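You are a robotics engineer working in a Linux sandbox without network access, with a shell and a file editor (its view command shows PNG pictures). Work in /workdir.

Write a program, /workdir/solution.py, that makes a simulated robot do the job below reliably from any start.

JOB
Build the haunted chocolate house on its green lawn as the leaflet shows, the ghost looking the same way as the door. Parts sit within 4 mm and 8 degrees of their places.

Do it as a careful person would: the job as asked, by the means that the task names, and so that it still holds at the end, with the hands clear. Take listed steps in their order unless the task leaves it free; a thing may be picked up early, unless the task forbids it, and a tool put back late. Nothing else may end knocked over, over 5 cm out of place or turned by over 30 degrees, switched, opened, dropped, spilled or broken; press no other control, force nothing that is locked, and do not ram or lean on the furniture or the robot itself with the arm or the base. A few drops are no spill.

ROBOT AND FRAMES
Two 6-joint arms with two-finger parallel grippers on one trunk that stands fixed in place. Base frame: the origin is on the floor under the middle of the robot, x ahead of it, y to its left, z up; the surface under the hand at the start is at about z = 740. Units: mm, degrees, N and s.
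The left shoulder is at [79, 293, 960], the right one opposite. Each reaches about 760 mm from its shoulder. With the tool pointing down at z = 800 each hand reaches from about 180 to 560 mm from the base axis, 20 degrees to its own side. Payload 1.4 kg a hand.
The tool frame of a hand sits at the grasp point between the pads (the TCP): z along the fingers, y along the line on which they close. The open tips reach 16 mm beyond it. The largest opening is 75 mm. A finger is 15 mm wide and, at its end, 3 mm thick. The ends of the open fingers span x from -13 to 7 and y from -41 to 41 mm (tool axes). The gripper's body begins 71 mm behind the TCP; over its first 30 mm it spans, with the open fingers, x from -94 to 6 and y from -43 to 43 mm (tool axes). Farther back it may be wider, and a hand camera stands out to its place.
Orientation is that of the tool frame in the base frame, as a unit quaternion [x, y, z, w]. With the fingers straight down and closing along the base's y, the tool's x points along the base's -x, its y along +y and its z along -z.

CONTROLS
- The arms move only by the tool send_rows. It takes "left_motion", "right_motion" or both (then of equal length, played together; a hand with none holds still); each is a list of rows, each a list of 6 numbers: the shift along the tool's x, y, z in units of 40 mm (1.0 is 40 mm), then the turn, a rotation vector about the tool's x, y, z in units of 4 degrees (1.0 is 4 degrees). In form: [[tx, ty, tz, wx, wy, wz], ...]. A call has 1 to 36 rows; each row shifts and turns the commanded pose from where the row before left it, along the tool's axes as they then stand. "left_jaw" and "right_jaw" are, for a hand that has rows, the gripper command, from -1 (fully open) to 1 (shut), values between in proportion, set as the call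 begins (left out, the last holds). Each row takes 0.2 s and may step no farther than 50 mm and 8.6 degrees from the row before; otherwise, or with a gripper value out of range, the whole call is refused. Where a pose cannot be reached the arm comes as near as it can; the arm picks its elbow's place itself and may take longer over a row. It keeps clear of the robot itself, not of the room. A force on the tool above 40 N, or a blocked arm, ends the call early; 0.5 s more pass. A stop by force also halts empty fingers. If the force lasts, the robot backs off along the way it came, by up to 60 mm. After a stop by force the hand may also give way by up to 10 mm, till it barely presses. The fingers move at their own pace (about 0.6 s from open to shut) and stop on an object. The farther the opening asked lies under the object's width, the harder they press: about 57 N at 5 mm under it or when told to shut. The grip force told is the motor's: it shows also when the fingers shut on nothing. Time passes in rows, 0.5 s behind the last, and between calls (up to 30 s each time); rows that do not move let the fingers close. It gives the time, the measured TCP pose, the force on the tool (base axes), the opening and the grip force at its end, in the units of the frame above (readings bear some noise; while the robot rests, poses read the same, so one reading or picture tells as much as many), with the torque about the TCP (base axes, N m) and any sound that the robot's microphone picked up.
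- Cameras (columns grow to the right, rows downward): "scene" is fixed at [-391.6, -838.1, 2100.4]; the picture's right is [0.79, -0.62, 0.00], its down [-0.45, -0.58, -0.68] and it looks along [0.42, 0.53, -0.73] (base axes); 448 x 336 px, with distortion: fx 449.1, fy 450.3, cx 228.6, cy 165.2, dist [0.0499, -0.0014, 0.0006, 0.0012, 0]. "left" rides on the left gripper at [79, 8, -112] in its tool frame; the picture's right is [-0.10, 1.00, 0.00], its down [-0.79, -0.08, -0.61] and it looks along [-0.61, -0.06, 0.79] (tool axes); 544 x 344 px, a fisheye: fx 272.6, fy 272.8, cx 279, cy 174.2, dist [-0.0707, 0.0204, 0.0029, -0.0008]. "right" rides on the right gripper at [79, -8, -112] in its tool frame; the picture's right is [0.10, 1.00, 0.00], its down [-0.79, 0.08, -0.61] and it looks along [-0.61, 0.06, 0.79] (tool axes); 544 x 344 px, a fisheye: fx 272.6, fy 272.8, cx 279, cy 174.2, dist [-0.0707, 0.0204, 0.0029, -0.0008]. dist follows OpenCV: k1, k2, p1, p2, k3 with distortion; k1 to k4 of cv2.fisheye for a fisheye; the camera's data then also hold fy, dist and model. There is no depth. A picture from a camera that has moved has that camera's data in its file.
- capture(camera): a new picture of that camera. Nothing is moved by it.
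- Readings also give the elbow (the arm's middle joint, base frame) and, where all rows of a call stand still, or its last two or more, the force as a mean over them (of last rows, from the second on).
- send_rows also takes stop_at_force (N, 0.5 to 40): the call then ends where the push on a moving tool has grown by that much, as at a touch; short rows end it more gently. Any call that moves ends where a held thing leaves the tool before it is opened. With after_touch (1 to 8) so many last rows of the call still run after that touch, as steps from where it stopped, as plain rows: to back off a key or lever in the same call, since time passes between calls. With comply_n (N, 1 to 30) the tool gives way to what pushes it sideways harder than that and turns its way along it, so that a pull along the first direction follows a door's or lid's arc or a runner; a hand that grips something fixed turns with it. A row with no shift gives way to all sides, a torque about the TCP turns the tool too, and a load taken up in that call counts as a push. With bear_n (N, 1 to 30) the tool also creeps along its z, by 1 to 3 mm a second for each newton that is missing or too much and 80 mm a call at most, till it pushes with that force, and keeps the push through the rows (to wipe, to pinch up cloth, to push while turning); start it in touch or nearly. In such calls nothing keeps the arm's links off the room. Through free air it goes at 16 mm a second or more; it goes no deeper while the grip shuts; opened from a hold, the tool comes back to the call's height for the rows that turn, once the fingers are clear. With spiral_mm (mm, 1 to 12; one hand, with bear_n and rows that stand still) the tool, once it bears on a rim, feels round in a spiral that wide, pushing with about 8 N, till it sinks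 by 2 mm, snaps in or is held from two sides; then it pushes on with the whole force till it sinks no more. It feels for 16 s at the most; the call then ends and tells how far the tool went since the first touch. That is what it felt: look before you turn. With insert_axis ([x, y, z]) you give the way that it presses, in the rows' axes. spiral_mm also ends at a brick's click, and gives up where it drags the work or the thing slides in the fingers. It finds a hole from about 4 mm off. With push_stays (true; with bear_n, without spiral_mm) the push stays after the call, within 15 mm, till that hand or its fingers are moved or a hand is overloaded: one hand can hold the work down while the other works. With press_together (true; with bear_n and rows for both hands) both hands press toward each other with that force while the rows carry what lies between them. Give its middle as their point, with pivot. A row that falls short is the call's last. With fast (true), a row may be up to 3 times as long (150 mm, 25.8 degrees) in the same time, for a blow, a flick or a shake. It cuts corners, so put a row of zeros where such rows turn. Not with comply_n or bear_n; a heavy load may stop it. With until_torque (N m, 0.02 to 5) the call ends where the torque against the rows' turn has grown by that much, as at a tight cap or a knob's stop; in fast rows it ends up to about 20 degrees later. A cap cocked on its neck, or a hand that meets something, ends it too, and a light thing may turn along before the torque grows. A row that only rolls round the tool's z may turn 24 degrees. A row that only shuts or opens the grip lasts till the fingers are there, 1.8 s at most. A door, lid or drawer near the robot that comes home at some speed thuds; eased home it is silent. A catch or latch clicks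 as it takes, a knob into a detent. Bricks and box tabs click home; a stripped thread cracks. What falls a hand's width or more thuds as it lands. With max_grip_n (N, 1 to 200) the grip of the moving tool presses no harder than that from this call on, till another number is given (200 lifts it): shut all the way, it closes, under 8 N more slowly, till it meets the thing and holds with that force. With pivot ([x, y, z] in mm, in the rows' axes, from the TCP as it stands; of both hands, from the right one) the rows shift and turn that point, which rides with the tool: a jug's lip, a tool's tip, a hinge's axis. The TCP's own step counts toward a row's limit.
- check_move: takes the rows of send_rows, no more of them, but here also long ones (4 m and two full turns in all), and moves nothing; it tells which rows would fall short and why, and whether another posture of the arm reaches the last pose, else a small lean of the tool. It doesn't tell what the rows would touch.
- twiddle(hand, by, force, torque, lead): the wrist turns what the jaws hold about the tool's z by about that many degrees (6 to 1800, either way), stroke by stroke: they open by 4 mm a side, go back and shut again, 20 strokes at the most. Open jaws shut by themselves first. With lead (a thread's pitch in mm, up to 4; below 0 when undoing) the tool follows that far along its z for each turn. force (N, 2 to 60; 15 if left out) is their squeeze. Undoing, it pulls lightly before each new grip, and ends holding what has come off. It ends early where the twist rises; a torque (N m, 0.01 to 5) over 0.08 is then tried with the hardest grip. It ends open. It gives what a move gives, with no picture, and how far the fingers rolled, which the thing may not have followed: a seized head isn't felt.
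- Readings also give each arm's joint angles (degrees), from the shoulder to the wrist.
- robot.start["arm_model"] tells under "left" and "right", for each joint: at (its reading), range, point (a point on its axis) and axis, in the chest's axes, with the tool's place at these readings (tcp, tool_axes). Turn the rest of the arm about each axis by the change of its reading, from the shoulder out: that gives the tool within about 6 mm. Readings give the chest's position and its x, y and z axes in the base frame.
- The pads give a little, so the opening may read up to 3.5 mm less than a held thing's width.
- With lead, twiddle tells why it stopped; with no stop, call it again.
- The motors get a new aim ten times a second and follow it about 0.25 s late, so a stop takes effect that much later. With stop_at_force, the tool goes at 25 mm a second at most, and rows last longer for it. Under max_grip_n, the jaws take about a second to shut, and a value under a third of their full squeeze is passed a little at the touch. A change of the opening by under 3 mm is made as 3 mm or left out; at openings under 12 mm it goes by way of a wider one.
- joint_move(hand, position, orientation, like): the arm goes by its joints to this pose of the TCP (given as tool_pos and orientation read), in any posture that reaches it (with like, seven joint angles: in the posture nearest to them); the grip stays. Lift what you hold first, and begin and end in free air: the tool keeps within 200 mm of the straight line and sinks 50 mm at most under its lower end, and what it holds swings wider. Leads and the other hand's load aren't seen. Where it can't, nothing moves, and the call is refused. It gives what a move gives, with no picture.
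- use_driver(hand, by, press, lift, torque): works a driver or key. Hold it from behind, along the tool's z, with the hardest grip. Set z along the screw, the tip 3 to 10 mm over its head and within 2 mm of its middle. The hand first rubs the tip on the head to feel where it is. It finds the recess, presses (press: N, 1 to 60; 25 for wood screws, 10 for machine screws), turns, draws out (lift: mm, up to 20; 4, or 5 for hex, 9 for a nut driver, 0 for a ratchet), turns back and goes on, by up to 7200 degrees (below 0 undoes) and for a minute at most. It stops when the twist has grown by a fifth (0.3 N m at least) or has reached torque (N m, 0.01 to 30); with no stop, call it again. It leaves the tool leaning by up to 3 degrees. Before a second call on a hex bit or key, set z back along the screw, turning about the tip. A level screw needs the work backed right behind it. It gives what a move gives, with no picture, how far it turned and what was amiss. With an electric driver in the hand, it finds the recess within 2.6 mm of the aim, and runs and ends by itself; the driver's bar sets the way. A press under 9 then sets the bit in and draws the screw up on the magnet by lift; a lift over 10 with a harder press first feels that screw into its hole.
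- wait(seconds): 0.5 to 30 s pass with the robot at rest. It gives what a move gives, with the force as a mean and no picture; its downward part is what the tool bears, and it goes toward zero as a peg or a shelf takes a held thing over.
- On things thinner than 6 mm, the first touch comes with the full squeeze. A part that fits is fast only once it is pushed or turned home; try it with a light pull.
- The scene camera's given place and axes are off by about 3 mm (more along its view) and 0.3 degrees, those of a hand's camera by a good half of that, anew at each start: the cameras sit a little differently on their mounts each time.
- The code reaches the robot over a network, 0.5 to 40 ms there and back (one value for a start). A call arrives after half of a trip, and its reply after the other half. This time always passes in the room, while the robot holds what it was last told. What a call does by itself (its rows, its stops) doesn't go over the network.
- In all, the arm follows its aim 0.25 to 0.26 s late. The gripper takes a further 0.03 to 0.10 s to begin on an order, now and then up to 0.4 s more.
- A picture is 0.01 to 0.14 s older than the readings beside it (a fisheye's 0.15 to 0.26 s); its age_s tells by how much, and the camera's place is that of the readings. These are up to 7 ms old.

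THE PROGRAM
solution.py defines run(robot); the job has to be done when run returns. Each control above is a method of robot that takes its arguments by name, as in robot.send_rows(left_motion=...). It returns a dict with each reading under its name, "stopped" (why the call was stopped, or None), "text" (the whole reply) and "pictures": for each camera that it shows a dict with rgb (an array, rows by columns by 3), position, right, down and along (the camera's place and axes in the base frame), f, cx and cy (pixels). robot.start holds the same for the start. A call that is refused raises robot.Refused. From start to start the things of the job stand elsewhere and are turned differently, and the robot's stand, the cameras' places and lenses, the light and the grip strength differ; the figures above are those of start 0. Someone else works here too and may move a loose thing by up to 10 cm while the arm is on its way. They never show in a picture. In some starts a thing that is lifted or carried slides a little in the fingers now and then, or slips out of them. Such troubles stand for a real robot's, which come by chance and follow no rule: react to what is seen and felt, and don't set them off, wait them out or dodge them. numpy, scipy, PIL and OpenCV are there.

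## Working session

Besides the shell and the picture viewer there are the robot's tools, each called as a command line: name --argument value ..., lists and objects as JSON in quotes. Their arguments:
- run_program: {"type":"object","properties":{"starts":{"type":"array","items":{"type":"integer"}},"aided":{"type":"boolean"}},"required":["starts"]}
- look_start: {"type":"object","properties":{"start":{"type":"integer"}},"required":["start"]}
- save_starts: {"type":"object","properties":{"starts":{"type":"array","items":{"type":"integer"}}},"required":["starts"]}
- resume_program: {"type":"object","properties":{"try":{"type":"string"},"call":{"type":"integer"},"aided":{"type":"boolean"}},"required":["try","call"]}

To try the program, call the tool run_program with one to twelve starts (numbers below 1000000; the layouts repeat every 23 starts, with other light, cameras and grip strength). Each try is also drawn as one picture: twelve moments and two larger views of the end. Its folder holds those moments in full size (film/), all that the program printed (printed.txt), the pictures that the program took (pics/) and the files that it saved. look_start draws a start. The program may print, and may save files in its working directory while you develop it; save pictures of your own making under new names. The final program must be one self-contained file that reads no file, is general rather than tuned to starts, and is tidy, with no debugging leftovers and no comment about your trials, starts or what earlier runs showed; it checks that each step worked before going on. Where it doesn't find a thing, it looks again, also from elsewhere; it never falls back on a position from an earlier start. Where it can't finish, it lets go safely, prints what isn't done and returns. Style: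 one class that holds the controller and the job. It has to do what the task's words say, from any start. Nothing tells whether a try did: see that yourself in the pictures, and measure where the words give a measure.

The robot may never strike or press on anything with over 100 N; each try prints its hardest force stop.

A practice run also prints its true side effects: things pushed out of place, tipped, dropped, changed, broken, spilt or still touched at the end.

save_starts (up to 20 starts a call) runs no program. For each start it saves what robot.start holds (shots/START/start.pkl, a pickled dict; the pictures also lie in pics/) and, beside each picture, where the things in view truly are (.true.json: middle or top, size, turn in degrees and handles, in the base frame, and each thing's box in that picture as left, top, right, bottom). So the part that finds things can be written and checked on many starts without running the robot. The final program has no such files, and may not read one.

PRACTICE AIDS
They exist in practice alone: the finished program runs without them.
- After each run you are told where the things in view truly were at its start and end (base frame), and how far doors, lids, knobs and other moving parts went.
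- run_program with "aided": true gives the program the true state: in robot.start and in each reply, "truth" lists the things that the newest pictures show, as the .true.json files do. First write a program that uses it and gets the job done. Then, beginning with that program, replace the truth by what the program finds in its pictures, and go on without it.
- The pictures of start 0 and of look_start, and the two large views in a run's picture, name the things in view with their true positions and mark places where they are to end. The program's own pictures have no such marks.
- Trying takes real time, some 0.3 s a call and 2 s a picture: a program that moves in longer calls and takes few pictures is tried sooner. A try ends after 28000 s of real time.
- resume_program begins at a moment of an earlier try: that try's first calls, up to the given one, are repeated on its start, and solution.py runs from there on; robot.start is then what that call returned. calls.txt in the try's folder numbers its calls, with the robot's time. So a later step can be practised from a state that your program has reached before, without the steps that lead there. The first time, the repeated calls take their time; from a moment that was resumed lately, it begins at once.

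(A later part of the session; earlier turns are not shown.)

```bash
cd /workdir; cat src/p4.py
```

```text
    # ------------------------------------------------------------ looking about

    def viewpoints(self, arm, spot, distance):
        """Postures that show a spot in the open part of an arm's picture, each with its cost, heading and lean."""
        headings, leans = (grid.ravel() for grid in np.meshgrid(np.arange(0, 360, 15.0), np.arange(-30, 46, 7.5)))
        sight = apply(arm.mount, distance * unit(np.array([0, -0.27, 1])))[0]
        joints = self.joints_for(arm, shift(*spot) @ turn(Z, headings) @ turn(Y, -leans) @ DOWN @ shift(*-sight))
        room = joint_room(joints)
        costs = 10 / room.clip(1) + length(joints - arm.joints) / 200
        return tuple(values[room > 4] for values in (joints, costs, headings, leans))

    def look_at(self, spot, distance, heading=None, lean=0.0):
        """Takes a picture of a spot, if possible looking towards this heading. Returns None if no hand gets there."""
        options = []
        for arm in self.arms.values():
            joints, costs, headings, leans = self.viewpoints(arm, spot, distance)
            costs += np.abs(leans - lean) / 20 + 0.6 * arm.parked + 9 * bool(arm.held)
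            if heading is not None:
                costs += np.abs((headings - heading + 180) % 360 - 180) / 30
            options += zip(costs, itertools.repeat(arm), joints)
        obstacles = self.obstacles()
        clear = ((arm, joints) for _, arm, joints in sorted(options, key=lambda option: option[0])
                 if self.clearance(arm, joints[None], OPEN, obstacles, self.load(arm))[0] > 26)
        for arm, joints in itertools.islice(clear, 0, 15, 7):
            if self.attempt(self.travel, arm, joints, None if arm.held else OPEN):
                return self.look(arm)
        return None

    def watch(self, arm, goal, ways):
        """Has the free arm watch from the side while this one brings its thing to a goal and leaves by these ways."""
        watcher, thing = self.arms[OTHER[arm.hand]], arm.held
        tool, spot = goal @ np.linalg.inv(thing.pose), apply(goal, thing.shape.middle)[0]
        there, *leaving = (self.body(arm, self.joints_for(arm, shift(*way) @ tool)) for way in (np.zeros(3), *ways))
        joints, costs, _, leans = map(np.concatenate, zip(*(self.viewpoints(watcher, spot, distance)
                                                            for distance in (220, 280, 350, 440))))
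        eyes = (self.tool_at(watcher, joints) @ watcher.mount)[:, :3, 3]
        marks = apply(goal, thing.shape.corners[(thing.shape.corners @ BEARINGS.T).argmax(0)])
        sights = marks + (eyes[:, None] - marks) * np.linspace(0.03, 0.75, 25)[:, None, None, None]
        worth = (distances(self.obstacles() + there, sights) > 0).all(0).mean(1)
        worth *= 0.25 + np.abs(unit(eyes - spot) @ tool[:3, 1])
        costs += np.abs(leans - 25) / 40 - 4 * np.log(worth / length(eyes - spot) + 1e-6)
        working = grown(sum(leaving, there), ARMS_APART)
        obstacles = self.obstacles() + working + self.other_arm(watcher)
        clear = (posture for posture in joints[np.argsort(costs)]
                 if self.clearance(watcher, posture[None], OPEN, obstacles)[0] > 20)
        for posture in itertools.islice(clear, 5):
            if self.route(watcher, self.posture(watcher), posture, working)[0] >= 0:
                if self.attempt(self.travel, watcher, posture, OPEN, False):
                    self.watcher = watcher
                    return self.loosen(thing, self.slack(thing))
        self.park(watcher)

    def survey(self):
        """Looks over the whole table, from other sides too while a thing is missing."""
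        views = [self.make_view(arm, self.robot.start['pictures'][arm.hand]) for arm in self.arms.values()]
        for view in views:
            self.calibrate(view)
        wanted = [self.lawn, self.block, *(thing for thing in self.things if thing.kind in LOOSE)]
        for swing in (0, 50, -50):
            for x, y, heading in SURVEY:
                views.append(self.look_at((x, y, TABLE), 350, heading + swing, 15 * (x > 500)))
            views = [view for view in views if view]
            for thing in wanted:
                if thing.pose is None:
                    self.seek(thing, views)
            if all(thing.pose is not None for thing in wanted):
                break
        memory = self.remember()
        self.seek(self.leaflet, views)
        pose = self.leaflet.pose
        self.restore(memory)
        self.leaflet.pose = pose
        self.find_edge(views)

    def find(self, thing):
        """Looks for a thing that is not where it was: first near its last place, then all over the table."""
        last = thing.dropped if thing.dropped is not None else self.place(thing)[:2, 3] if self.known(thing) else None
        spots = [] if last is None else [(*last, heading) for heading in (0, 80, -80)]
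        views, studied = [], []
        for x, y, heading in spots + [(x, y, heading + swing) for swing in (25, -25) for x, y, heading in SURVEY]:
            view = self.look_at((x, y, TABLE), 400 if thing is self.lawn else 330, heading)
            views = views[-2:] + [view] if view else views
            if view and (self.stays(view, thing) or thing.dropped is None and thing.kind in LOOSE + TRAYS and self.seek(thing, views)
                         or len(views) == 3 and thing.kind not in TRAYS and self.study(thing, views, studied)):
                thing.dropped, thing.missed = None, False
                return True
        return False

    def stays(self, view, thing):
        """Whether a view shows a thing where it was last known to be."""
        if thing.pose is None or thing.parent is None and (thing.missed or thing.dropped is not None):
            return False
        self.track(view, thing)
        return thing.support >= 0.65 and thing.shown >= 12

    def study(self, part, views, studied):
        """Looks closely at a spot where these views show a part's colours, unless it has been studied already.

        Returns whether the part was found there.
        """
        part.parent = part.pose = None
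        score, pose = self.lies_shown(part, [self.clues(view) for view in views])[0]
        self.take_readings(self.reply)
        spot = apply(pose, part.shape.middle)[0]
        if score < 0.12 or any(length(spot - other) < 30 for other in studied):
            return False
        studied.append(spot)
        close = [self.look_at(spot, 170 + 1.2 * part.shape.radius, heading, 8) for heading in (-110, 0, 110)]
        close = [view for view in close if view]
        if not self.seek_fallen(part, (views + close)[-3:]):
            return False
        if self.upright(part) and part.pose[2, 3] < TABLE + 3:
            self.suppose(part, on_table(part.pose), 1.5)
        return True

    def inspect(self, parts, view=None):
        """Measures how parts stand on the lawn, from other sides too till each has shown well and in its place.

        A part that no picture shows where it should is looked for on the table.
        """
        absences = {part.number: 0 for part in parts}
        for heading in (None, 55, -55, 0):
            if not view:
                spot = np.mean([apply(self.place(part), part.shape.middle)[0] for part in parts], 0)
                view = self.look_at(spot, 300, heading, 20)
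            for part in parts if view and not self.lawn.missed else ():
                self.track(view, part)
                if part.shown >= 20:
                    absences[part.number] += 1 if part.support < 0.4 else -9
                    parts = [other for other in parts if other is not part or part.support < 0.55 or not self.seated(part)]
            if not parts:
                return
            view = None
        for part in parts:
            if absences[part.number] >= 2:
                seat = part.pose
                if not self.find(part):
                    self.reset(part, part.base, seat, self.slack(part))

    def find_face(self, ghost):
        """Looks at the ghost from several sides till its face has shown well."""
        for swing in (0, 0, 120, -120, 60, -60, 180):
            if ghost.face.max() > 1.5:
                return
            pose = self.place(ghost)
            front = pose @ turn(Z, FACINGS[ghost.face.argmax()] if ghost.face.max() > 0.2 else swing)
            self.look_at(pose[:3, 3] + [0, 0, 35], 190, np.degrees(np.arctan2(front[1, 1], front[0, 1])), 22)
            if ghost.missed:
                raise RuntimeError('the ghost is not where it was')

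    # ------------------------------------------------------------ handling

    def root(self, thing):
        return thing if thing.parent is None or self.in_hand(thing) else self.root(thing.parent)

    def nudged(self, thing):
        """Allows for a small shift of whatever a thing stands in."""
        if thing is not None:
            self.loosen(self.root(thing), spread(1, 1, 0, 0, 0, 0.5))

    def take(self, plan):
        """Goes to a thing step by step, making sure that it is still there, and grips it."""
        arm, thing, grasp, way, giver = plan.arm, plan.thing, plan.grasp, plan.way, self.holder()
        root, planned = self.root(thing), self.place(thing) @ grasp.pose

        def aim(share):
            tool = self.place(thing) @ grasp.pose
            change = as_step(between(planned, tool))
            if root.missed or length(change[:3]) > 16 or length(change[3:]) > 8:
                raise RuntimeError(f'the {root.kind} is not where it was')
            return shift(*(share * way)) @ tool @ shift(z=grasp.sink * (share == 0))

        def failure(words):
            self.loosen(root, self.slack(root))
            for other in thing.grasps:
                other.failures += 0.7 * (other.point == grasp.point) + 0.3 * (other is grasp)
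            return RuntimeError(f'the fingers {words} the {thing.kind}')

        self.travel(arm, self.joints_for(arm, aim(1)), plan.gap, alone=not giver)
        self.look(arm)
        above = ((apply(self.place(thing), thing.shape.corners) - planned[:3, 3]) @ unit(way)).max() + 23
        tolerance = 1.2 if grasp.sink else 4, (plan.gap - grasp.width) / 8, 4
        self.lead(arm, lambda: aim(np.clip(above / length(way), 0.1, 0.8)), tolerance)
        lag = self.slide(arm, aim(0), 0.3, pressing=True)
        if length(lag[:3]) > 5 + grasp.sink:
            raise failure('met')
        self.look(arm)
        if length(between(aim(0), self.place(arm.tool))[:3, 3]) > 6 + grasp.sink / 2:
            raise failure('are not at')
        self.play(arm, [self.posture(arm)], 0.0, pressing=True, max_grip_n=DRAG_GRIP if thing.kind in TRAYS else GRIP)
        self.nudged(None if giver else thing.parent)
        if not -4.5 < arm.gap - grasp.width < 4:
            self.play(arm, [self.posture(arm)], plan.gap, pressing=True)
            raise failure('missed')
        thing.origin = None if giver else (thing.parent, thing.pose)
        self.hand_over(thing, arm.tool)
        arm.held, arm.grasp = thing, grasp
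        if giver:
            giver.held = None
        loose = np.array([1, 0, 1, grasp.pinch, 1, thing.kind in ROUND or grasp.pinch])
        thing.pose = as_pose(as_step(thing.pose @ grasp.pose) * loose) @ np.linalg.inv(grasp.pose)
        axes = adjoint(np.linalg.inv(thing.pose))
        self.renew(thing, axes * loose @ np.linalg.inv(axes), axes @ spread(0.6, 0.4, 0.6, 0.6, 0.7, 0.6) @ axes.T)

    def pass_over(self, giver):
        """Offers the held part to the other hand, which takes it by a proper grasp. Returns False if they can't meet."""
        thing = giver.held
        self.leave(giver)
        self.loosen(thing, self.slack(thing))
        self.look(giver)
        plan = self.meeting(giver, thing, self.present_grasp(giver))
        if not plan:
            return False
        self.travel(giver, plan.posture)
        self.loosen(thing, self.slack(thing))
        self.look(giver)
        plan.way = (self.place(thing) @ plan.grasp.pose)[:3, :3] @ WITHDRAWAL[-1, :3, 3]
        try:
            self.take(plan)
        except RuntimeError:
            plan.grasp.failures += 1
            self.withdraw(plan.arm)
            raise
        self.play(giver, [self.posture(giver)], min(giver.grasp.width + 12, OPEN), pressing=True)
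        self.withdraw(giver)
        self.loosen(thing, self.slack(thing) / 4)
        self.look(giver)
        self.park(giver)
        return True

    def withdraw(self, arm):
        """Draws an empty hand straight back if it is near the other one."""
        near = length(self.place(arm.tool)[:3, 3] - self.place(self.arms[OTHER[arm.hand]].tool)[:3, 3])
        if near < 90:
            self.relax(arm)
            self.slide(arm, self.place(arm.tool) @ shift(z=min(near / 2 - 85, -45)), 0.4)

    @staticmethod
    def present_grasp(arm):
        return Record(pose=np.linalg.inv(arm.held.pose), width=arm.grasp.width, spare=arm.grasp.spare)

    def check_hold(self, arm):
        """Makes sure that what a hand holds is still between its fingers. A plate may fall back into its slot."""
        thing = arm.held
        if thing and arm.gap < arm.grasp.width - min(5.5, 0.7 * arm.grasp.width):
            self.hand_over(thing, None)
            arm.held, thing.missed = None, True
            if thing.kind not in TRAYS:
                thing.dropped = apply(thing.pose, thing.shape.middle)[0, :2]
                racked = thing.origin and thing.origin[0] is self.block
                self.reset(thing, *(thing.origin if racked else (None, None)), spread(0.5, 0.5, 0.5, 2, 1, 0.5))
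            raise RuntimeError(f'the {thing.kind} slipped out')

    def look_holding(self, arm):
        """Looks at the held thing and its surroundings, first from the side if the other arm watches."""
        thing = arm.held
        self.loosen(thing, self.slack(thing) / (30 if self.watcher else 400))
        watched = bool(self.watcher and self.look(self.watcher)) and thing.shown >= 20 and thing.support > 0.5
        self.look(arm, trusting=watched and not self.lawn.missed)
        self.check_hold(arm)

    def carry(self, arm, base, seats):
        """Brings the held thing over the best of its seats on a base (None: the table). Returns that seat."""
        thing = arm.held
        self.leave(arm)
        grasp = self.present_grasp(arm)
        berths = [(self.berth(arm, thing, self.place(base) @ seat, grasp, True), seat) for seat in seats]
        berth, seat = min((pair for pair in berths if pair[0]), key=lambda pair: pair[0].cost, default=(None, None))
        if not berth:
            return None
        self.travel(arm, self.joints_for(arm, shift(*berth.loaded) @ shift(z=RISE) @ self.place(base) @ seat @ grasp.pose))
        if base:
            self.watch(arm, self.place(base) @ seat, [berth.empty])
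        self.look_holding(arm)
        return seat

    def site(self, base, seat):
        """The pose of a seat in the room, as long as its base shows where it should."""
        if base and self.root(base).missed:
            raise RuntimeError('the lawn is not where it was')
        return self.place(base) @ seat

    def insert(self, arm, base, seat):
        """Dips one end of the tab or peg into its hole, leads it to the hole's side, rights it and lets it down."""
        thing = arm.held
        (choices, lean), depth = foot_ends(thing.kind, np.linalg.inv(thing.pose)), FOOT[thing.kind][1]

        def ends(end, steps):
            """Poses of the foot's low end for steps: along and across the hole, height over its rim, lean."""
            return np.array([self.site(base, seat) @ end @ shift(along, across, depth + height) @ turn(Y, tilt)
                             for along, across, height, tilt in steps])

        def postures(end, steps):
            return self.joints_for(arm, ends(end, steps) @ np.linalg.inv(thing.pose @ end))

        def press(steps, home=()):
            """Goes through steps of the low end, then of the whole part from its seat. Returns the part's pose from there."""
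            poses = [self.site(base, seat) @ as_pose(step) @ np.linalg.inv(thing.pose) for step in home]
            rows = [*(postures(end, steps) if steps else ()), *(self.joints_for(arm, pose) for pose in poses)]
            self.play(arm, rows + rows[-1:], pressing=True)
            self.loosen(arm.tool, spread(*JOLT / 2))
            self.nudged(base)
            self.look_holding(arm)
            return between(self.site(base, seat), self.place(thing))

        down, aside, jams = np.array([0, 0, -1, 0, 0, 0]), 0.0, np.zeros(2)
        for _ in range(5):
            rooms = self.dip_room(arm, thing, self.site(base, seat), self.present_grasp(arm))
            if rooms.max() < -1:
                break
            choice = np.argmax(rooms.clip(max=6) + rooms / 100 - jams)
            end = choices[choice]
            self.lead(arm, lambda: ends(end, [(-2.5, aside, 4, lean)])[0], (1.5, 0.8, 1.8), end)
            pose = press([(-2.5, aside + wag, height, lean) for wag, height in DIP_STEPS])
            _, across, height = between(end, pose @ end)[:3, 3] - [0, 0, depth]
            if height < -2:
                pose = press([(along, aside, -4, lean) for along in (-1, 0.5, 2, 3)]
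                             + [(3, aside, -4, tilt) for tilt in np.linspace(lean, 0, 5)[1:]]
                             + [(2, aside, -6, 0), (1, aside, -8, 0)], [0 * down, 3 * down])
                for push in (4, 7, 10):
                    if 0.8 < pose[2, 3] < depth - 3 * (push > 4):
                        pose = press([], WIGGLE + push * down)
                if pose[2, 3] < 2.5:
                    return
                jams[choice] += 1
            else:
                aside = np.clip(aside - 0.5 * across, -1.5, 1.5)
            self.relax(arm)
            self.slide(arm, shift(z=np.clip(depth + 8 - pose[2, 3], 8, 18)) @ self.place(arm.tool), 0.15)
            self.nudged(base)
            self.look_holding(arm)
        raise RuntimeError(f'the {thing.kind} did not go in')

    def set_down(self, arm, base, seat):
        """Lowers the held thing onto the table or, the roof, onto the gables."""
        for height, tolerance in ((RISE, 4), (4, 0.8 if base else 4)):
            self.lead(arm, lambda: shift(z=height) @ self.site(base, seat), (max(tolerance, 1.5), tolerance, 2.5))
        self.slide(arm, shift(z=-2) @ self.site(base, seat) @ np.linalg.inv(arm.held.pose), 0.1, pressing=True)

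    def let_go(self, arm, base=None, seat=None):
        thing = arm.held
        gap, _ = self.opening(arm, thing, self.place(thing), self.present_grasp(arm))
        self.attempt(self.relax, arm)
        self.attempt(self.play, arm, [self.posture(arm)], gap, True)
        if not arm.held:
            return
        self.hand_over(thing, base)
        arm.held = None
        if thing.kind in FOOT and base:
            turned = as_step(between(seat, thing.pose))[5] * (thing.kind in ROUND)
            self.reset(thing, base, seat @ turn(Z, turned), spread(0.4, 0.4, 0.8, 2, 0.7, 0.5))
        elif base:
            self.reset(thing, base, seat @ shift(y=between(seat, thing.pose)[1, 3]), spread(0.6, 1.5, 0.5, 0.4, 1, 0.4))
        elif self.upright(thing):
            self.suppose(thing, on_table(thing.pose), 3.0)
        else:
            self.loosen(thing, self.slack(thing))
        self.leave(arm)
        if base:
            self.inspect([thing], self.watcher and self.look(self.watcher))
        else:
            self.look(arm)

    # ------------------------------------------------------------ the job

    @staticmethod
    def alike(thing, pose):
        """All poses in which a thing looks as it does in this one."""
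        step = {'door gable': 360, 'ghost': 360}.get(thing.kind, 15 if thing.kind in ROUND else 180)
        return pose @ turn(Z, np.arange(0, 360, step))

    def seats(self, part):
        """All poses on its base in which a part stands right."""
        facing = FACINGS[part.face.argmax()] if part.kind == 'ghost' else 0
        return self.alike(part, shift(*part.spot[:3]) @ turn(Z, part.spot[3] - facing))

    def seated(self, part):
        for seat in self.seats(part) if part.parent is part.base else ():
            miss = between(seat, part.pose)
            turned = as_step(miss)[3:] * [1, 1, part.kind not in ROUND or part.kind == 'ghost']
            if length(apply(miss, part.shape.middle) - part.shape.middle)[0] < 3.2 and length(turned) < 5.5:
                return True
        return False

    def stands(self, thing):
        """Poses on the table with free room for a thing and the fingers."""
        headings = range(0, {'ghost': 360, 'door gable': 360}.get(thing.kind, 1 if thing.kind in ROUND else 180), 30)
        poses = np.array([shift(x, y, TABLE) @ turn(Z, heading)
                          for x in range(240, 601, 40) for y in range(-400, 481, 40) for heading in headings])
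        return poses[self.table_room(thing, poses, (1, 0.7, 0.35)) > 30]

    def hand_on(self, thing, goals):
        """Sets a thing down on the table where a hand can take it on to one of its goals."""
        stands, costs = self.stands(thing), [grasp.cost for grasp in thing.grasps]
        resting = self.strain(thing, stands)
        ranks = sum((resting + self.strain(thing, [pose], extra)).min(1)
                    for pose, extra in ((self.place(thing), costs), (goals[0], self.grasp_costs(thing, goals[0]))))
        for stand in stands[np.argsort(ranks)[:12]]:
            plan = self.plan(thing, [stand], goals, 6) and self.plan(thing, [self.place(thing)], self.alike(thing, stand))
            if plan:
                self.take(plan)
                return self.put(plan.arm, None, self.alike(thing, stand))
        raise RuntimeError(f'no hand can bring the {thing.kind} to its place')

    def put(self, arm, base, seats):
        """Puts the held thing on one of these seats; failing that upright on the table, or there as it hangs."""
        thing, seat = arm.held, self.carry(arm, base, seats)
        hanging = DOWN @ thing.pose
        low = apply(hanging, thing.shape.corners)[:, 2].min()
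        for attitude in np.eye(4), shift(*-apply(hanging, thing.shape.middle)[0, :2], -low) @ hanging:
            if seat is None:
                base, stands = None, self.alike(thing, self.stands(thing)[:, None]).reshape(-1, 4, 4) @ attitude
                rooms = joint_room(self.joints_for(arm, stands @ np.linalg.inv(thing.pose)))
                seat = self.carry(arm, None, stands[np.argsort(-rooms)[:60:2]])
        if seat is not None:
            (self.insert if base and thing.kind in FOOT else self.set_down)(arm, base, seat)
            self.let_go(arm, base, seat)
        elif not self.pass_over(arm):
            raise RuntimeError(f'there is no place for the {thing.kind}')

    def drag(self, tray, path):
        """Slides a tray along as much of a path as one hand can, by the web between two holes. Returns whether it did."""
        for count in sorted({int(np.ceil(share * len(path))) for share in (1, 0.8, 0.6, 0.45, 0.3)} - {1}, reverse=True):
            plan = self.plan(tray, path[:count - 1], path[count - 1:count], 5)
            if plan:
                arm = plan.arm
                self.take(plan)
                tools = path[:count] @ np.linalg.inv(tray.pose)
                tools[:, 2, 3] = self.place(arm.tool)[2, 3] + 1
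                postures = np.vstack([self.posture(arm), self.joints_for(arm, tools[1:])])
                try:
                    self.play(arm, self.paced(arm, postures, 0.3), pressing=True)
                finally:
                    if arm.held:
                        self.let_go(arm)
                return True
        return False

    def shift_lawn(self):
        """Drags the lawn if the steps left are much easier elsewhere. Returns whether it did."""
        blocks = np.array([shift(-pull) @ self.block.pose for pull in (0, 50, 100)])

        def cost_at(lawns):
            apart = [distances([(self.block.shape, block)], apply(lawns, rim(self.lawn.shape) + [0, 0, 9])).min(1) for block in blocks]
            return (self.effort(lawns, blocks) + [0, DRAG_COST, DRAG_COST + 0.5] + HOPELESS * (np.transpose(apart) < [0, 12, 12])).min(1)

        return self.drag(self.lawn, self.drag_path(self.lawn, cost_at))

    def draw_block_near(self):
        """Drags the block to where the gables are within reach. Returns whether it did."""
        if self.block_home is None:
            self.block_home = self.block.pose
        return self.drag(self.block, self.drag_path(self.block, lambda blocks: self.effort([self.lawn.pose], blocks)[0]))

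    def put_block_back(self):
        """Drags the block back if it stands far from where it stood. Returns whether it did."""
        def away(poses):
            return length(apply(poses, rim(self.block.shape)) - apply(self.block_home, rim(self.block.shape))).mean(-1)

        return (self.block_home is not None and away(self.block.pose) > 30
                and self.drag(self.block, self.drag_path(self.block, lambda blocks: away(blocks) / 4)))

    def advance(self, part):
        """Does the next move that brings a part nearer to its place."""
        arm = self.holder()
        for thing in (self.lawn,) if arm else (self.lawn, part if part.dropped is not None else self.root(part)):
            if (thing.pose is None or thing.missed or thing.dropped is not None) and not self.find(thing):
                part.attempts += 5
                raise RuntimeError(f'the {thing.kind} is not to be seen')
        if arm:
            if not (arm.grasp.pinch and self.pass_over(arm)):
                unsure = arm.held.kind == 'ghost' and arm.held.face.max() < 0.5
                self.put(arm, arm.held.base, [] if unsure else self.seats(arm.held))
            return
        for cover in self.parts:
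            if cover.kind == COVERS.get(part.kind) and cover.parent is cover.base and part.parent is part.base:
                return self.hand_on(cover, self.place(cover.base) @ self.seats(cover))
        upright = self.upright(part)
        if upright and (len(self.family(self.lawn)) == 1 and self.shift_lawn() or 'gable' not in part.kind and self.put_block_back()):
            return
        if part.kind == 'ghost' and upright:
            self.find_face(part)
        goals = self.place(part.base) @ self.seats(part)
        plan = (upright or part.kind != 'ghost') and self.plan(part, [self.place(part)], goals)
        if plan and (upright or plan.cost < 14):
            self.take(plan)
            self.put(plan.arm, part.base, self.seats(part))
        elif not upright:
            plan = self.rescue(part) or plan
            if not plan:
                raise RuntimeError(f'no hand can pick up the {part.kind}')
            self.take(plan)
            part.face = np.zeros(len(FACINGS))
        elif not (part.parent is self.block and self.draw_block_near() or part.kind not in LOOSE and self.shift_lawn()):
            self.hand_on(part, goals)

    def parts_left(self):
        return [part for part in self.parts if not self.seated(part)]

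    def check_house(self):
        """Measures the finished house anew: every part, and the way that the ghost looks."""
        ghost = next(part for part in self.parts if part.kind == 'ghost')
        for part in self.parts:
            self.loosen(part, self.slack(part) / 25)
        self.inspect(self.parts)
        if ghost.parent is ghost.base:
            ghost.face *= 0.3 / max(ghost.face.max(), 0.3)
            self.find_face(ghost)

    def attempt(self, action, *arguments):
        """Does something that may go wrong; then the hands stop pressing. Returns whether it went well."""
        try:
            action(*arguments)
            return True
        except (RuntimeError, ValueError, self.robot.Refused) as trouble:
            print('Trouble:', trouble)
        for arm in self.arms.values():
            if length(between(arm.command, self.read_tool(arm.hand))[:3, 3]) > 6 and action != self.relax:
                self.attempt(self.relax, arm)
        return False

    def clear_hands(self):
        """Sets down what the hands still hold and takes them out of the way."""
        for arm in self.arms.values():
            if arm.held:
                self.put(arm, None, [])
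        for arm in sorted(self.arms.values(), key=lambda arm: arm is not self.watcher):
            self.park(arm)

    def build(self):
        self.attempt(self.survey)
        for _ in range(3):
            while self.parts_left() and self.parts_left()[0].attempts < ATTEMPTS:
                part = self.parts_left()[0]
                part.attempts += 1
                self.attempt(self.advance, part)
            if self.parts_left() or self.attempt(self.check_house) and not self.parts_left():
                break
        any(self.attempt(self.clear_hands) for _ in range(3))
        if self.parts_left():
            print('Not done:', ', '.join(part.kind for part in self.parts_left()))


def run(robot):
    Builder(robot).build()
```

```bash
cd /workdir; export OMP_NUM_THREADS=1 OPENBLAS_NUM_THREADS=1; cp -r src old/src_c11; cat slip.py | head -40; ls runs | cut -c1-3 | uniq -c | tr '\n' ' '; python slip.py 01 020 021 022 023 024 2>&1 | tail -30; cat rs.py; cat xdrop.py
```

```text
# every slip-out: heights, and where the thing truly ended
import pickle,sys,glob,re,numpy as np
np.set_printoptions(precision=0,suppress=True,linewidth=200)
for run in sorted(r for p in sys.argv[1:] for r in glob.glob('runs/'+p+'*')):
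    log=pickle.load(open(run+'/calls.pkl','rb'));txt=open(run+'/log.txt').read()
    takes=[(int(a),k) for a,k in re.findall(r'\[(\d+) \S+ TAKE (.*?) (?:left|right) lean',txt)]
    for i,c in enumerate(log):
        if 'left the tool' in (c[3].get('stopped') or ''):
            h='left' if 'left_motion' in c[2] else 'right';kind=[k for n,k in takes if n<c[0]][-1]
            g=[d for d in log[:i] if 'max_grip_n' in d[2]][-1]
            before=[t for d in log[:i][-12:] if d[1]=='capture' for t in d[3].get('truth',[]) if kind in t['name']][-2:]
            seen=[]
            for d in log[i:i+40]:
                if 'max_grip_n' in d[2]: break
                seen+=[(t['centre'],t['tilt'],t['yaw'],t['foot_top_z']) for t in d[3].get('truth',[]) if d[1]=='capture' and kind in t['name']]
            print(run[5:],c[0],kind,'grip at',np.array(g[3][h+'_tool_pos']),'stop',np.array(c[3][h+'_tool_pos'])-g[3][h+'_tool_pos'],'dt %.1f'%(c[3]['t']-g[3]['t']),re.findall(r'row \d+',c[3]['stopped']),'of',len(c[2][h+'_motion']),'gap',c[3][h+'_finger_gap'],[l for l in c[3]['text'].split('\n') if 'sound' in l or 'heard' in l])
            print('     was',before[-1:] and before[-1]['centre'],'now',seen[:1],seen[-1:] if seen[-1:]!=seen[:1] else '')
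      1 002       1 004       1 005       1 006       1 007       1 008       3 009       2 010       2 011       1 012       1 013       1 014       2 015       3 016       1 017       4 018      12 019       1 020      12 021       3 022       1 023      12 024       1 025      12 026 Traceback (most recent call last):
  File "/workdir/slip.py", line 5, in <module>
    log=pickle.load(open(run+'/calls.pkl','rb'));txt=open(run+'/log.txt').read()
                    ~~~~^^^^^^^^^^^^^^^^^^^^^^^
FileNotFoundError: [Errno 2] No such file or directory: 'runs/010_start17/calls.pkl'
# why no rescue: rs.py RUN:N ...
from lk import *
Dev.say=lambda *a:None
def loadck(run,n,tag):
    b=Dev(Proxy(type('S',(),dict(start=pickle.load(open('shots/19/start.pkl','rb')),Refused=ValueError))));b.resume(f'runs/{run}/ck{int(n):03d}_{tag}.pkl');b.checkpoint=lambda t:None
    return b
if __name__=='__main__':
  for spec in sys.argv[1:]:
    run,n=spec.split(':');b=loadck(run,n,'rescue')
    part=[p for p in b.parts if p.parent is None and p.pose is not None and not b.upright(p)][-1];pose=part.pose
    P=b.pinches(part);out=[]
    for a in b.arms.values():
        reach=[p for p in P if joint_room(b.joints_for(a, np.array([shift(z=z) for z in (0, 2 * RISE)]) @ pose @ p.pose)).min()>3]
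        room=[b.opening(a,part,pose,p)[1] for p in reach]
        ok=[p for p in reach if b.berth(a,part,pose,p,False)]
        out+=[a.hand,len(reach),'room %.1f'%max(room,default=-9),len(ok)]
    near=sorted((round(float(distances([o],apply(pose,SKINS[part.kind])).min())),next((t.kind for t in b.things if t.shape is o[0]),'space')) for o in b.obstacles(part))[:3]
    t=time.time();plan=Builder.rescue(b,part)
    print(spec,part.kind,apply(pose,part.shape.middle)[0],pose[:3,1].round(2),pose[:3,2].round(2),'low %.1f'%apply(pose,part.shape.corners)[:,2].min(),len(P),out,near,plan and round(plan.cost,1),'%.1fs'%(time.time()-t))

class Dropper(Dev):
    def travel(s, arm, joints, gap=None, alone=True):
        s.travelling = arm.held is not None and arm.held.number in s.to_drop
        try: return super().travel(arm, joints, gap, alone)
        finally: s.travelling = False

    def leave(s, arm):
        was, s.travelling = getattr(s, 'travelling', False), False
        super().leave(arm)
        s.travelling = was

    def play(s, arm, postures, gap=None, pressing=False, **options):
        if getattr(s, 'travelling', False) and arm.held and arm.held.number in s.to_drop and len(postures) > 5:
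            s.to_drop.remove(arm.held.number)
            k = 1 + int(s.rng.uniform(0, 0.6) * (len(postures) - 4))
            super().play(arm, postures[:k])
            super().play(arm, postures[k:k + 3], min(arm.grasp.width + 14, OPEN))
            s.say('DROPPED', arm.held.kind, s.place(arm.held)[:3, 3])
            return super().play(arm, postures[k + 2:k + 3], 0.0)
        return super().play(arm, postures, gap, pressing, **options)


def main(b):
    b.__class__ = Dropper
    here = np.array(b.robot.start['left_tool_pos'])
    st = int(np.argmin([length(pickle.load(open('/workdir/shots/%d/start.pkl' % k, 'rb'))['left_tool_pos'] - here) for k in range(23)]))
    b.rng = np.random.default_rng(st + SEED)
    b.attempt(b.survey)
    b.attempt(b.shift_lawn)
    b.parts = [b.parts[k] for k in GROUPS[st % len(GROUPS)]]
    b.to_drop = [p.number for p in b.parts]
    b.say('LAYOUT', st, [p.kind for p in b.parts])
    for part in b.parts:
        while not b.seated(part) and part.attempts < 10 and (part.base is b.lawn or b.seated(part.base)):
            part.attempts += 1
            b.attempt(b.advance, part)
        b.say('RESULT', part.kind, b.seated(part), part.attempts)
        b.attempt(b.clear_hands) if b.holder() else None
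SEED = 0
GROUPS = [(5, 6, 10), (0, 7, 9), (2, 3, 4), (10, 9, 5)]
```

```bash
cd /workdir; cat src/dev.py; cat ev.sh dl.sh
```

```text
# ================================================================ development add-on
import pickle, time, traceback, os
np.set_printoptions(precision=1, suppress=True, linewidth=200)


_print = print
def print(*a, **k):
    if LOG: 
        with open('log.txt', 'a') as f: _print(*a, file=f)
    else: _print(*a, **k)
LOG = False


class Proxy:
    def __init__(s, robot, n=0):
        s.r, s.start, s.Refused, s.n, s.log, s.truth = robot, robot.start, robot.Refused, n, [], None

    def __getattr__(s, name):
        def call(**k):
            reply = getattr(s.r, name)(**k)
            s.n += 1
            s.truth = reply.get('truth', s.truth)
            s.log.append((s.n, name, k, {a: b for a, b in reply.items() if a != 'pictures'}))
            return reply
        return call


def draw(view, scale=2):
    im = cv2.resize((255 * (view.rgb[:, :, ::-1] / 255.) ** .75).astype(np.uint8), None, fx=scale, fy=scale, interpolation=cv2.INTER_CUBIC)
    for line, m, q, left in getattr(view, 'fits', []):
        for u, n, mm, qq, l in zip(line.pixels, line.normals, m, q, left):
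            p = ((u + (mm - l) * n + .5) * scale - .5)
            c = (0, 255, 0) if qq > .12 and abs(l) < 1 else (0, 255, 255) if qq > .12 else (0, 0, 255)
            cv2.circle(im, (int(round(p[0] * 4)), int(round(p[1] * 4))), 4, c, -1, cv2.LINE_AA, 2)
    return im


class Dev(Builder):
    def say(s, *a):
        print('[%d %.1f]' % (s.robot.n, s.reply['t']), *a, flush=True)

    def checkpoint(s, tag):
        state = {k: v for k, v in vars(s).items() if k not in ('robot', 'reply')}
        state['reply'] = {k: v for k, v in s.reply.items() if k != 'pictures'}
        shapes = [t.shape for t in s.things]
        for t in s.things: t.shape = None
        pickle.dump(state, open('ck%03d_%s.pkl' % (s.robot.n, tag), 'wb'))
        for t, shape in zip(s.things, shapes): t.shape = shape

    def resume(s, path):
        vars(s).update(pickle.load(open(path, 'rb')))
        for t in s.things: t.shape = MODELS[t.kind]
        s.robot.n = int(os.path.basename(path)[2:].split('_')[0])

    def survey(s):
        if s.lawn.pose is None:
            super().survey()
            s.say('EDGE %.0f' % s.edge)
            s.checkpoint('survey')

    def play(s, arm, postures, gap=None, pressing=False, **options):
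        try:
            lag = super().play(arm, postures, gap, pressing, **options)
        except RuntimeError:
            s.say('STOP', arm.hand, s.reply[arm.hand + '_contact_force'], s.reply[arm.hand + '_joint angles'], str(s.reply.get('stopped'))[:200])
            raise
        h = arm.hand
        s.say('  play', h[0], len(postures), 'gap %.1f' % arm.gap, 'lag', s.read_tool(h)[:3, :3] @ lag[:3], lag[3:], 'F', s.reply[h + '_contact_force'],
              [l for l in s.reply['text'].split('\n') if 'sound' in l.lower() or 'short' in l.lower() or 'heard' in l.lower()] or '')
        return lag

    def make_view(s, arm, picture):
        if s.robot.n: s.checkpoint('look')
        return super().make_view(arm, picture)

    def look(s, arm, trusting=False):
        t = time.time()
        view = super().look(arm, trusting)
        cv2.imwrite('ov%03d.jpg' % s.robot.n, draw(view))
        s.say('  look', arm.hand[0], ' '.join('%s%s:%.0f/%d' % ('!' * bool(th.missed), th.kind[:4], 100 * th.support, th.shown) for th in s.things if th.shown and th.kind not in ('leaflet', 'fingertips')), '%.1fs' % (time.time() - t))
        for hand in s.arms.values():
            th = hand.held
            if th:
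                ok = getattr(s, 'aim', None) and s.known(s.aim[0])
                s.say('    in hand', as_step(th.pose @ hand.grasp.pose), *(['to seat', as_step(between(s.place(s.aim[0]) @ s.aim[1], s.place(th)))] if ok else []))
        return view

    def seek(s, thing, views):
        t, s.trusts = time.time(), []
        found = super().seek(thing, views)
        s.say('seek', thing.kind, ' '.join('%.2f' % v for v in s.trusts), found and as_step(thing.pose), '%.1fs' % (time.time() - t))
        return found

    def confirm(s, thing, views):
        support = super().confirm(thing, views)
        if len(views) > 1 or thing.dropped is None: s.trusts.append(support)
        return support

    def rescue(s, thing):
        t = time.time()
        s.checkpoint('rescue')
        plan = super().rescue(thing)
        s.say('RESCUE', thing.kind, plan and plan.cost, '%.1fs' % (time.time() - t))
        return plan

    def lies_shown(s, thing, views):
        out = super().lies_shown(thing, views)
        s.scores = [g[0] for g in out]
        s.say('  colours', thing.kind, '%.2f' % s.scores[0], apply(out[0][1], thing.shape.middle)[0])
        return out

    def seek_fallen(s, thing, views):
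        t, s.trusts = time.time(), []
        found = super().seek_fallen(thing, views)
        s.say('seek fallen', thing.kind, ' '.join('%.2f' % v for v in s.scores), '|', ' '.join('%.2f' % v for v in s.trusts),
              found and (apply(thing.pose, thing.shape.middle)[0], 'tilt %.0f' % np.degrees(np.arccos(thing.pose[2, 2].clip(-1, 1)))), '%.1fs' % (time.time() - t),
              [(t['centre'], t['tilt']) for t in s.robot.truth or [] if thing.kind in t['name']])
        return found

    def take(s, plan):
        g = plan.grasp.pose
        s.aim = None
        s.say('TAKE', plan.thing.kind, plan.arm.hand, 'lean %.0f' % (np.degrees(np.arccos(-g[2, 2])) * np.sign(g[2, 0])), g[:3, 3], 'w', plan.grasp.width, 'gap', plan.gap, 'pinch' * plan.grasp.pinch, 'sink' * bool(plan.grasp.sink), 'over' * bool(s.holder()), 'cost %.1f' % plan.cost)
        return super().take(plan)

    def advance(s, thing):
        if len(s.parts) - len(s.parts_left()) >= getattr(s, 'until', 99): raise SystemError('enough')
        s.checkpoint('advance')
        super().advance(thing)
        if thing.parent is thing.base: s.tell_seat('PLACED', thing)

    def tell_seat(s, word, thing):
        seat = min(s.seats(thing), key=lambda seat: length(as_step(between(seat, thing.pose))[3:]))
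        s.say(word, thing.kind, as_step(between(seat, thing.pose)), s.seated(thing))
        if word == 'PLACED': s.tell_truth(thing)

    def check_house(s):
        s.checkpoint('check')
        s.say('CHECK')
        super().check_house()
        for thing in s.parts:
            if thing.parent is thing.base: s.tell_seat('  final', thing)

    def attempt(s, action, *arguments):
        def logged(*a):
            try: action(*a)
            except (ValueError, s.robot.Refused): print(traceback.format_exc()); raise
        return super().attempt(action if action == s.relax else logged, *arguments)

    def tell_truth(s, thing):
        T = s.robot.truth or []
        for lawn in [t for t in T if 'lawn' in t['name']]:
            pose = shift(*lawn['centre'][:2], TABLE) @ turn(Z, lawn['yaw'])
            for t in T:
                if thing.kind in t['name']:
                    p = apply(np.linalg.inv(pose), np.array(t['centre'], float))[0]
                    if abs(p[0]) < 150 and abs(p[1]) < 110:
                        s.say('   truth', t['name'], p, '%.1f' % ((t['yaw'] - lawn['yaw'] + 180) % 360 - 180), t['foot_top_z'])

    def drag(s, tray, path):
        if len(path) > 1:
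            s.checkpoint('drag')
            s.say('DRAG', tray.kind, as_step(path[0])[[0, 1, 5]], '->', as_step(path[-1])[[0, 1, 5]], len(path))
        done = super().drag(tray, path)
        if len(path) > 1: s.say('DRAGGED', done, as_step(tray.pose), tray.missed)
        return done

    def watch(s, arm, goal, ways):
        s.checkpoint('watch')
        t = time.time()
        super().watch(arm, goal, ways)
        if s.watcher:
            d = s.place(s.watcher.camera)[:3, 3] - apply(goal, arm.held.shape.middle)[0]
            s.say('  watch from %.0f side %.2f up %.2f' % (length(d), abs(unit(d) @ (goal @ np.linalg.inv(arm.held.pose))[:3, 1]), unit(d)[2]), '%.1fs' % (time.time() - t))
        else: s.say('NO WATCHER')

    def inspect(s, parts, view=None):
        super().inspect(parts, view)
        s.say('  inspected', ' '.join('%s%s:%.0f/%d' % ('!' * bool(th.missed), th.kind[:4], 100 * th.support, th.shown) for th in parts))

    def calibrate(s, view):
        super().calibrate(view)
        s.say('camera', view.arm.hand, (view.arm.camera.pose @ np.linalg.inv(view.arm.mount))[:3, 3], '%.2f' % s.tips.support)

    def insert(s, arm, base, seat):
        s.aim = base, seat
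        s.checkpoint('insert')
        s.say('INSERT', arm.held.kind)
        return super().insert(arm, base, seat)

    def set_down(s, arm, base, seat):
        s.aim = base, seat
        s.checkpoint('setdown')
        s.say('SET DOWN', arm.held.kind)
        return super().set_down(arm, base, seat)


def main(b):
    b.build()


def run(robot):
    global LOG
    LOG = True
    proxy = Proxy(robot)
    if len(robot.start.get('pictures') or {}) < 2:
        proxy.start = pickle.load(open('/workdir/shots/19/start.pkl', 'rb'))
    b = Dev(proxy)
    b.reply = robot.start
    t = time.time()
    try:
        main(b)
    except SystemError:
        pass
    except Exception:
        print(traceback.format_exc())
    _print('real %.0f s, cpu %.0f s, sim %.0f s, left %d' % (time.time() - t, time.process_time(), b.reply['t'], len(b.parts_left())))
    pickle.dump(b.robot.log, open('calls.pkl', 'wb'))
#!/bin/bash
# troubles only
for r in "$@"; do echo "== $r"; grep -E 'Trouble|STOP|DRAG|PLACED.*False|final.*False|DRAGGED False|NO WATCH|Traceback|Error|CHECK|Not done' runs/$r/log.txt | grep -v 'DRAGGED True' | sed -E 's/ +/ /g; s/\[ /[/g; s/\.[0-9]\]/]/; s/Trouble: //' | uniq -c | sed -E 's/^ +1 //' | cut -c1-150; done
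#!/bin/bash
# dl.sh RUN : recovery story
for r in "$@"; do echo "== $r"; grep -E 'Trouble|STOP.*[^e]$|DROPPED|RESULT|RESCUE|seek fallen|TAKE|Traceback|Error|Not done|colours' runs/$r/log.txt | sed -E 's/ +/ /g; s/\[ /[/g; s/\.[0-9]+\]/]/; s/Trouble: //; s/^\[([0-9]+) [0-9]+\]/\1/; s/ lean [^w]*w / w/; s/ gap [0-9.]+//; s/seek fallen ([a-z ]+) ([0-9.]+) [0-9. ]*\|/SF \2 |/; s/ [0-9.]+s( |$)/ /' | uniq -c | sed -E 's/^ +1 //' | cut -c1-170; done
```

```bash
cd /workdir; export OMP_NUM_THREADS=1 OPENBLAS_NUM_THREADS=1; python slip.py 019 021 022 023 024 2>&1 | cut -c1-200 | tail -30; for r in runs/024*; do echo -n "$r: "; grep -o '![a-z]*' $r/log.txt | sort | uniq -c | tr '\n' ' '; echo; done; cat ed.py
```

```text
021_start20 369 tower grip at [ 327. -364.  837.] stop [56. 44. 81.] dt 3.7 ['row 4'] of 17 gap 9.9 []
     was [327.0, -362.0, 799.0] now [([316.0, -266.0, 760.0], 90, -167.0, [732.0, 787.0])] 
024_start28 218 door gable grip at [499. 488. 833.] stop [ 1.  0. 78.] dt 2.9 ['row 10'] of 10 gap 0.0 []
     was [497.0, 489.0, 807.0] now [] 
024_start29 600 ghost grip at [415. -50. 780.] stop [-1.  1. 53.] dt 2.0 ['row 8'] of 10 gap 10.5 []
     was [412.0, -41.0, 769.0] now [([412.0, -40.0, 769.0], 0, -86.0, [740.0, 798.0])] 
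024_start29 637 ghost grip at [412. -46. 780.] stop [ 10.  29. 177.] dt 4.4 ['row 4'] of 19 gap 4.4 ['heard: thud']
     was [412.0, -40.0, 769.0] now [] 
024_start30 288 tower grip at [ 481. -100.  850.] stop [ 0. -2. 79.] dt 2.8 ['row 10'] of 10 gap 18.7 []
     was [480.0, -112.0, 799.0] now [([541.0, -83.0, 760.0], 90, -64.0, [732.0, 787.0])] 
024_start31 330 spire grip at [351. -73. 760.] stop [ 1. -0. 36.] dt 1.7 ['row 7'] of 10 gap 29.7 []
     was [351.0, -70.0, 772.0] now [([344.0, -68.0, 772.0], 0, -166.0, [740.0, 805.0])] 
024_start31 611 ghost grip at [ 348. -228.  769.] stop [-22. 113.  76.] dt 5.8 ['row 16'] of 22 gap 12.4 []
     was [346.0, -230.0, 769.0] now [([285.0, -116.0, 755.0], 97, -124.0, [729.0, 780.0])] 
024_start34 441 tombstone grip at [492. 461. 785.] stop [ 0. -2. 60.] dt 2.1 ['row 9'] of 10 gap 9.9 []
     was [469.0, 409.0, 770.0] now [([485.0, 462.0, 770.0], 0, -106.0, [748.0, 792.0])] [([469.0, 409.0, 770.0], 0, -106.0, [748.0, 792.0])]
runs/024_start23:       8 !ghos       9 !pump       1 !spir 
runs/024_start24:      10 !ghos       2 !lawn       8 !pump       2 !side 
runs/024_start25:       7 !ghos       7 !lawn      10 !pump 
runs/024_start26:       6 !lawn       5 !pump       2 !side       8 !spir 
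runs/024_start27:      28 !ghos       7 !lawn       2 !roof       1 !spir 
runs/024_start28: 
runs/024_start29:       9 !ghos      19 !lawn       5 !pump 
runs/024_start30:      29 !ghos       2 !lawn     140 !towe 
runs/024_start31:     139 !ghos      13 !pump       5 !spir 
runs/024_start32:       1 !ghos       6 !pump 
runs/024_start33:       1 !towe 
runs/024_start34:       2 !lawn       1 !pump       3 !spir       1 !tomb 
class F:
    def __init__(s,name): s.f=f'/workdir/src/{name}.py' if '.' not in name else name;s.p=open(s.f).read()
    def sub(s,a,b):
        assert s.p.count(a)==1,(a,s.p.count(a));s.p=s.p.replace(a,b);open(s.f,'w').write(s.p);return s
    def cut(s,a,b,new):
        i=s.p.index(a);j=s.p.index(b,i);s.p=s.p[:i]+new+s.p[j:];open(s.f,'w').write(s.p);return s
```

```bash
cd /workdir; export OMP_NUM_THREADS=1 OPENBLAS_NUM_THREADS=1; ./build.sh dev; cat > a.py <<'E'
from rs import *
b=loadck('026_start9',223,'rescue')
p=[p for p in b.parts if p.kind=='pumpkin'][0]
print(as_step(between(b.leaflet.pose,p.pose)),as_step(b.leaflet.pose))
b=loadck('026_start11',161,'rescue')
print([(t.kind,t.missed) for t in b.things if t.missed])
E
python a.py; python - <<'E'
import pickle
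log=pickle.load(open('/workdir/runs/026_start9/calls.pkl','rb'))
print([t for c in log for t in c[3].get('truth',[]) if 'leaf' in t['name']][:1])
print([t for c in log[210:] for t in c[3].get('truth',[]) if 'pump' in t['name']][:1])
E
for r in runs/024*; do echo -n "$r: "; grep -A1 'look.*![a-z]*' $r/log.txt | grep -v '^--' | awk '/look/{if(l)print l; l=$0} /in hand/{l=""} END{if(l)print l}' | grep -o '![a-z]*' | sort | uniq -c | tr '\n' ' '; echo; done
```

```text
[ 204.9 -105.    16.2 -112.   -19.  -132.6] [727.8 110.5 740.1  -0.    0.  -94.6]
[('spire', np.True_)]
[{'name': 'leaflet', 'centre': [726.0, 104.0, 873.0], 'size': [420.0, 193.0, 265.0], 'yaw': -95.0, 'tilt': 0, 'foot_top_z': [740.0, 1005.0]}]
[{'name': 'chocolate pumpkin', 'centre': [609.0, -113.0, 759.0], 'size': [40.0, 40.0, 46.0], 'yaw': 17.0, 'tilt': 82, 'foot_top_z': [728.0, 790.0]}]
runs/024_start23:       1 !ghos       3 !pump 
runs/024_start24:       1 !ghos       2 !lawn       2 !pump       1 !side 
runs/024_start25:       7 !ghos       7 !lawn       3 !pump 
runs/024_start26:       1 !lawn       2 !pump       1 !side       1 !spir 
runs/024_start27:       4 !ghos       3 !lawn 
runs/024_start28: 
runs/024_start29:       9 !ghos      19 !lawn       1 !pump 
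runs/024_start30:      10 !ghos       2 !lawn     140 !towe 
runs/024_start31:     139 !ghos       5 !pump       1 !spir 
runs/024_start32:       2 !pump 
runs/024_start33: 
runs/024_start34:       2 !lawn       1 !pump       1 !tomb 
```

```bash
cd /workdir; for r in runs/021* runs/024* runs/026*; do grep -E 'PLACED ghost|truth.*ghost|final ghost' $r/log.txt | sed -E 's/ +/ /g' | tr '\n' '|' | sed "s#^#${r:5} #" | cut -c1-260; grep -q 'PLACED ghost' $r/log.txt && echo; done | grep .; cat fc.py | head -40
```

```text
021_start17 [1225 1364.4] PLACED ghost [-0.1 -0.2 0.9 0.3 -0.3 2.3] True|[1225 1364.4] truth chocolate ghost [ 88.6 -47.7 35. ] 5.0 [746.0, 804.0]|
021_start21 [957 1285.6] PLACED ghost [-0.2 -0.2 0.9 1.6 0.1 -0.5] True|[957 1285.6] truth chocolate ghost [ 88.6 -47.9 35. ] 2.0 [746.0, 804.0]|
021_start22 [728 923.3] PLACED ghost [-0.1 -0.2 1.3 0.7 0.1 3.8] True|[728 923.3] truth chocolate ghost [ 88.3 -48.3 35. ] 1.0 [746.0, 804.0]|
024_start23 [739 904.2] PLACED ghost [ 0.3 0.2 1.1 -0. 0. 12. ] False|[739 904.2] truth chocolate ghost [ 87.5 -46.6 35. ] 8.0 [746.0, 804.0]|[797 996.3] PLACED ghost [ 0.2 0.1 1.2 -0.3 -0. -5.9] False|[797 996.3] truth chocolate ghost [ 87.5 -46.6 35. ] -4.0 
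024_start24 [592 787.8] PLACED ghost [-0.1 -0.1 0.6 0.9 -0.2 -0.6] True|[592 787.8] truth chocolate ghost [ 86.8 -48.3 35. ] 0.0 [746.0, 804.0]|[608 815.3] final ghost [ 0. 0.2 1.1 -0. 0.3 -0.6] True|
024_start26 [672 866.9] PLACED ghost [-0.2 0. 1. -0.9 0. -2.1] True|[672 866.9] truth chocolate ghost [ 87.9 -47.4 35. ] -5.0 [746.0, 804.0]|[688 890.9] final ghost [-0.2 0.1 1. -0.8 -0.1 -2.1] True|
024_start27 [695 908.7] PLACED ghost [-0.3 0.1 0.7 -0.4 -0.3 0.5] True|[695 908.7] truth chocolate ghost [ 88.1 -46.9 35. ] -3.0 [746.0, 804.0]|[712 939.9] final ghost [-0.2 0.4 1.7 -0.7 -0. 0.5] True|
024_start32 [565 746.2] PLACED ghost [-0.1 0. 0.7 -0. -0.3 2.1] True|[565 746.2] truth chocolate ghost [ 87.6 -47.5 35. ] 3.0 [746.0, 804.0]|[581 771.0] final ghost [-0.2 0. 1.2 -0.2 -0.6 2.1] True|
024_start33 [731 947.6] PLACED ghost [ 0.1 0. 0.7 0.5 0.2 -0. ] True|[731 947.6] truth chocolate ghost [ 87.8 -48.7 35. ] 6.0 [746.0, 804.0]|[746 967.9] final ghost [ 0.3 -0. 1.1 0.2 0.1 0. ] True|
026_start0 [463 860.0] PLACED ghost [-0.2 0.2 1.2 -0.5 -0.4 -0.6] True|[463 860.0] truth chocolate ghost [ 88. -47.4 35. ] -2.0 [746.0, 804.0]|
026_start11 [127 208.2] PLACED ghost [ 0.1 0.2 1. -0.1 0.1 2.5] True|[127 208.2] truth chocolate ghost [ 87.6 -48.3 35. ] 1.0 [746.0, 804.0]|
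026_start3 [147 213.0] PLACED ghost [ 0.1 0.3 0.5 -0.2 0.2 -2.4] True|[147 213.0] truth chocolate ghost [ 87.9 -47.4 35. ] -7.0 [746.0, 804.0]|
026_start7 [168 250.2] PLACED ghost [-0.2 -0.1 0.4 -0.2 -0.3 -0.1] True|[168 250.2] truth chocolate ghost [ 88.7 -48.4 35. ] -6.0 [746.0, 804.0]|
026_start8 [356 527.8] PLACED ghost [-0.1 0. 0.6 0.5 -0.5 -3.8] True|[356 527.8] truth chocolate ghost [ 88. -47.2 35. ] 0.0 [746.0, 804.0]|
import pickle,sys
src=''.join(open(f'src/{f}.py').read() for f in ('p1','p2','p3','p4','dev'))
exec(src)
class R: Refused=ValueError
out=[];M={}
for st in range(23):
    r=R();r.start=pickle.load(open(f'shots/{st}/start.pkl','rb'));b=Builder(r)
    for arm in b.arms.values():
        view=b.make_view(arm,r.start['pictures'][arm.hand]);view.fits=[];b.calibrate(view)
        d=(arm.camera.pose@np.linalg.inv(arm.mount))[:3,3];out.append(np.r_[d,b.tips.support,b.tips.shown])
        if view.fits:
            line,m,q,left=view.fits[-1]
            for P,l,qq,n in zip(line.points,left,q,line.normals):
                if qq>.12: M.setdefault((int(P[2]//8),'in' if abs(P[1])<37.6 else 'out','back' if P[0]<-7.9 else 'front'),[]).append(l)
out=np.array(out);print(out.mean(0),out.std(0))
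for k in sorted(M): print(k,len(M[k]),'%.2f %.2f'%(np.mean(M[k]),np.std(M[k])))
exec(open('lk.py').read().split("from PIL")[1].split("if __name__")[0].replace(' import Image','from PIL import Image',1));import glob,json
for run in ('016_start19','016_start42','016_start65'):
  for n in (5,14):
    cam,pic,last,cap=picture(run,n);r=type('R',(),{})();r.start=pickle.load(open('shots/19/start.pkl','rb'));b=Builder(r);arm=b.arms[cam]
    b.calibrate(b.make_view(arm,pic));print(run,cam,(arm.camera.pose@np.linalg.inv(arm.mount))[:3,3],b.tips.support)
```

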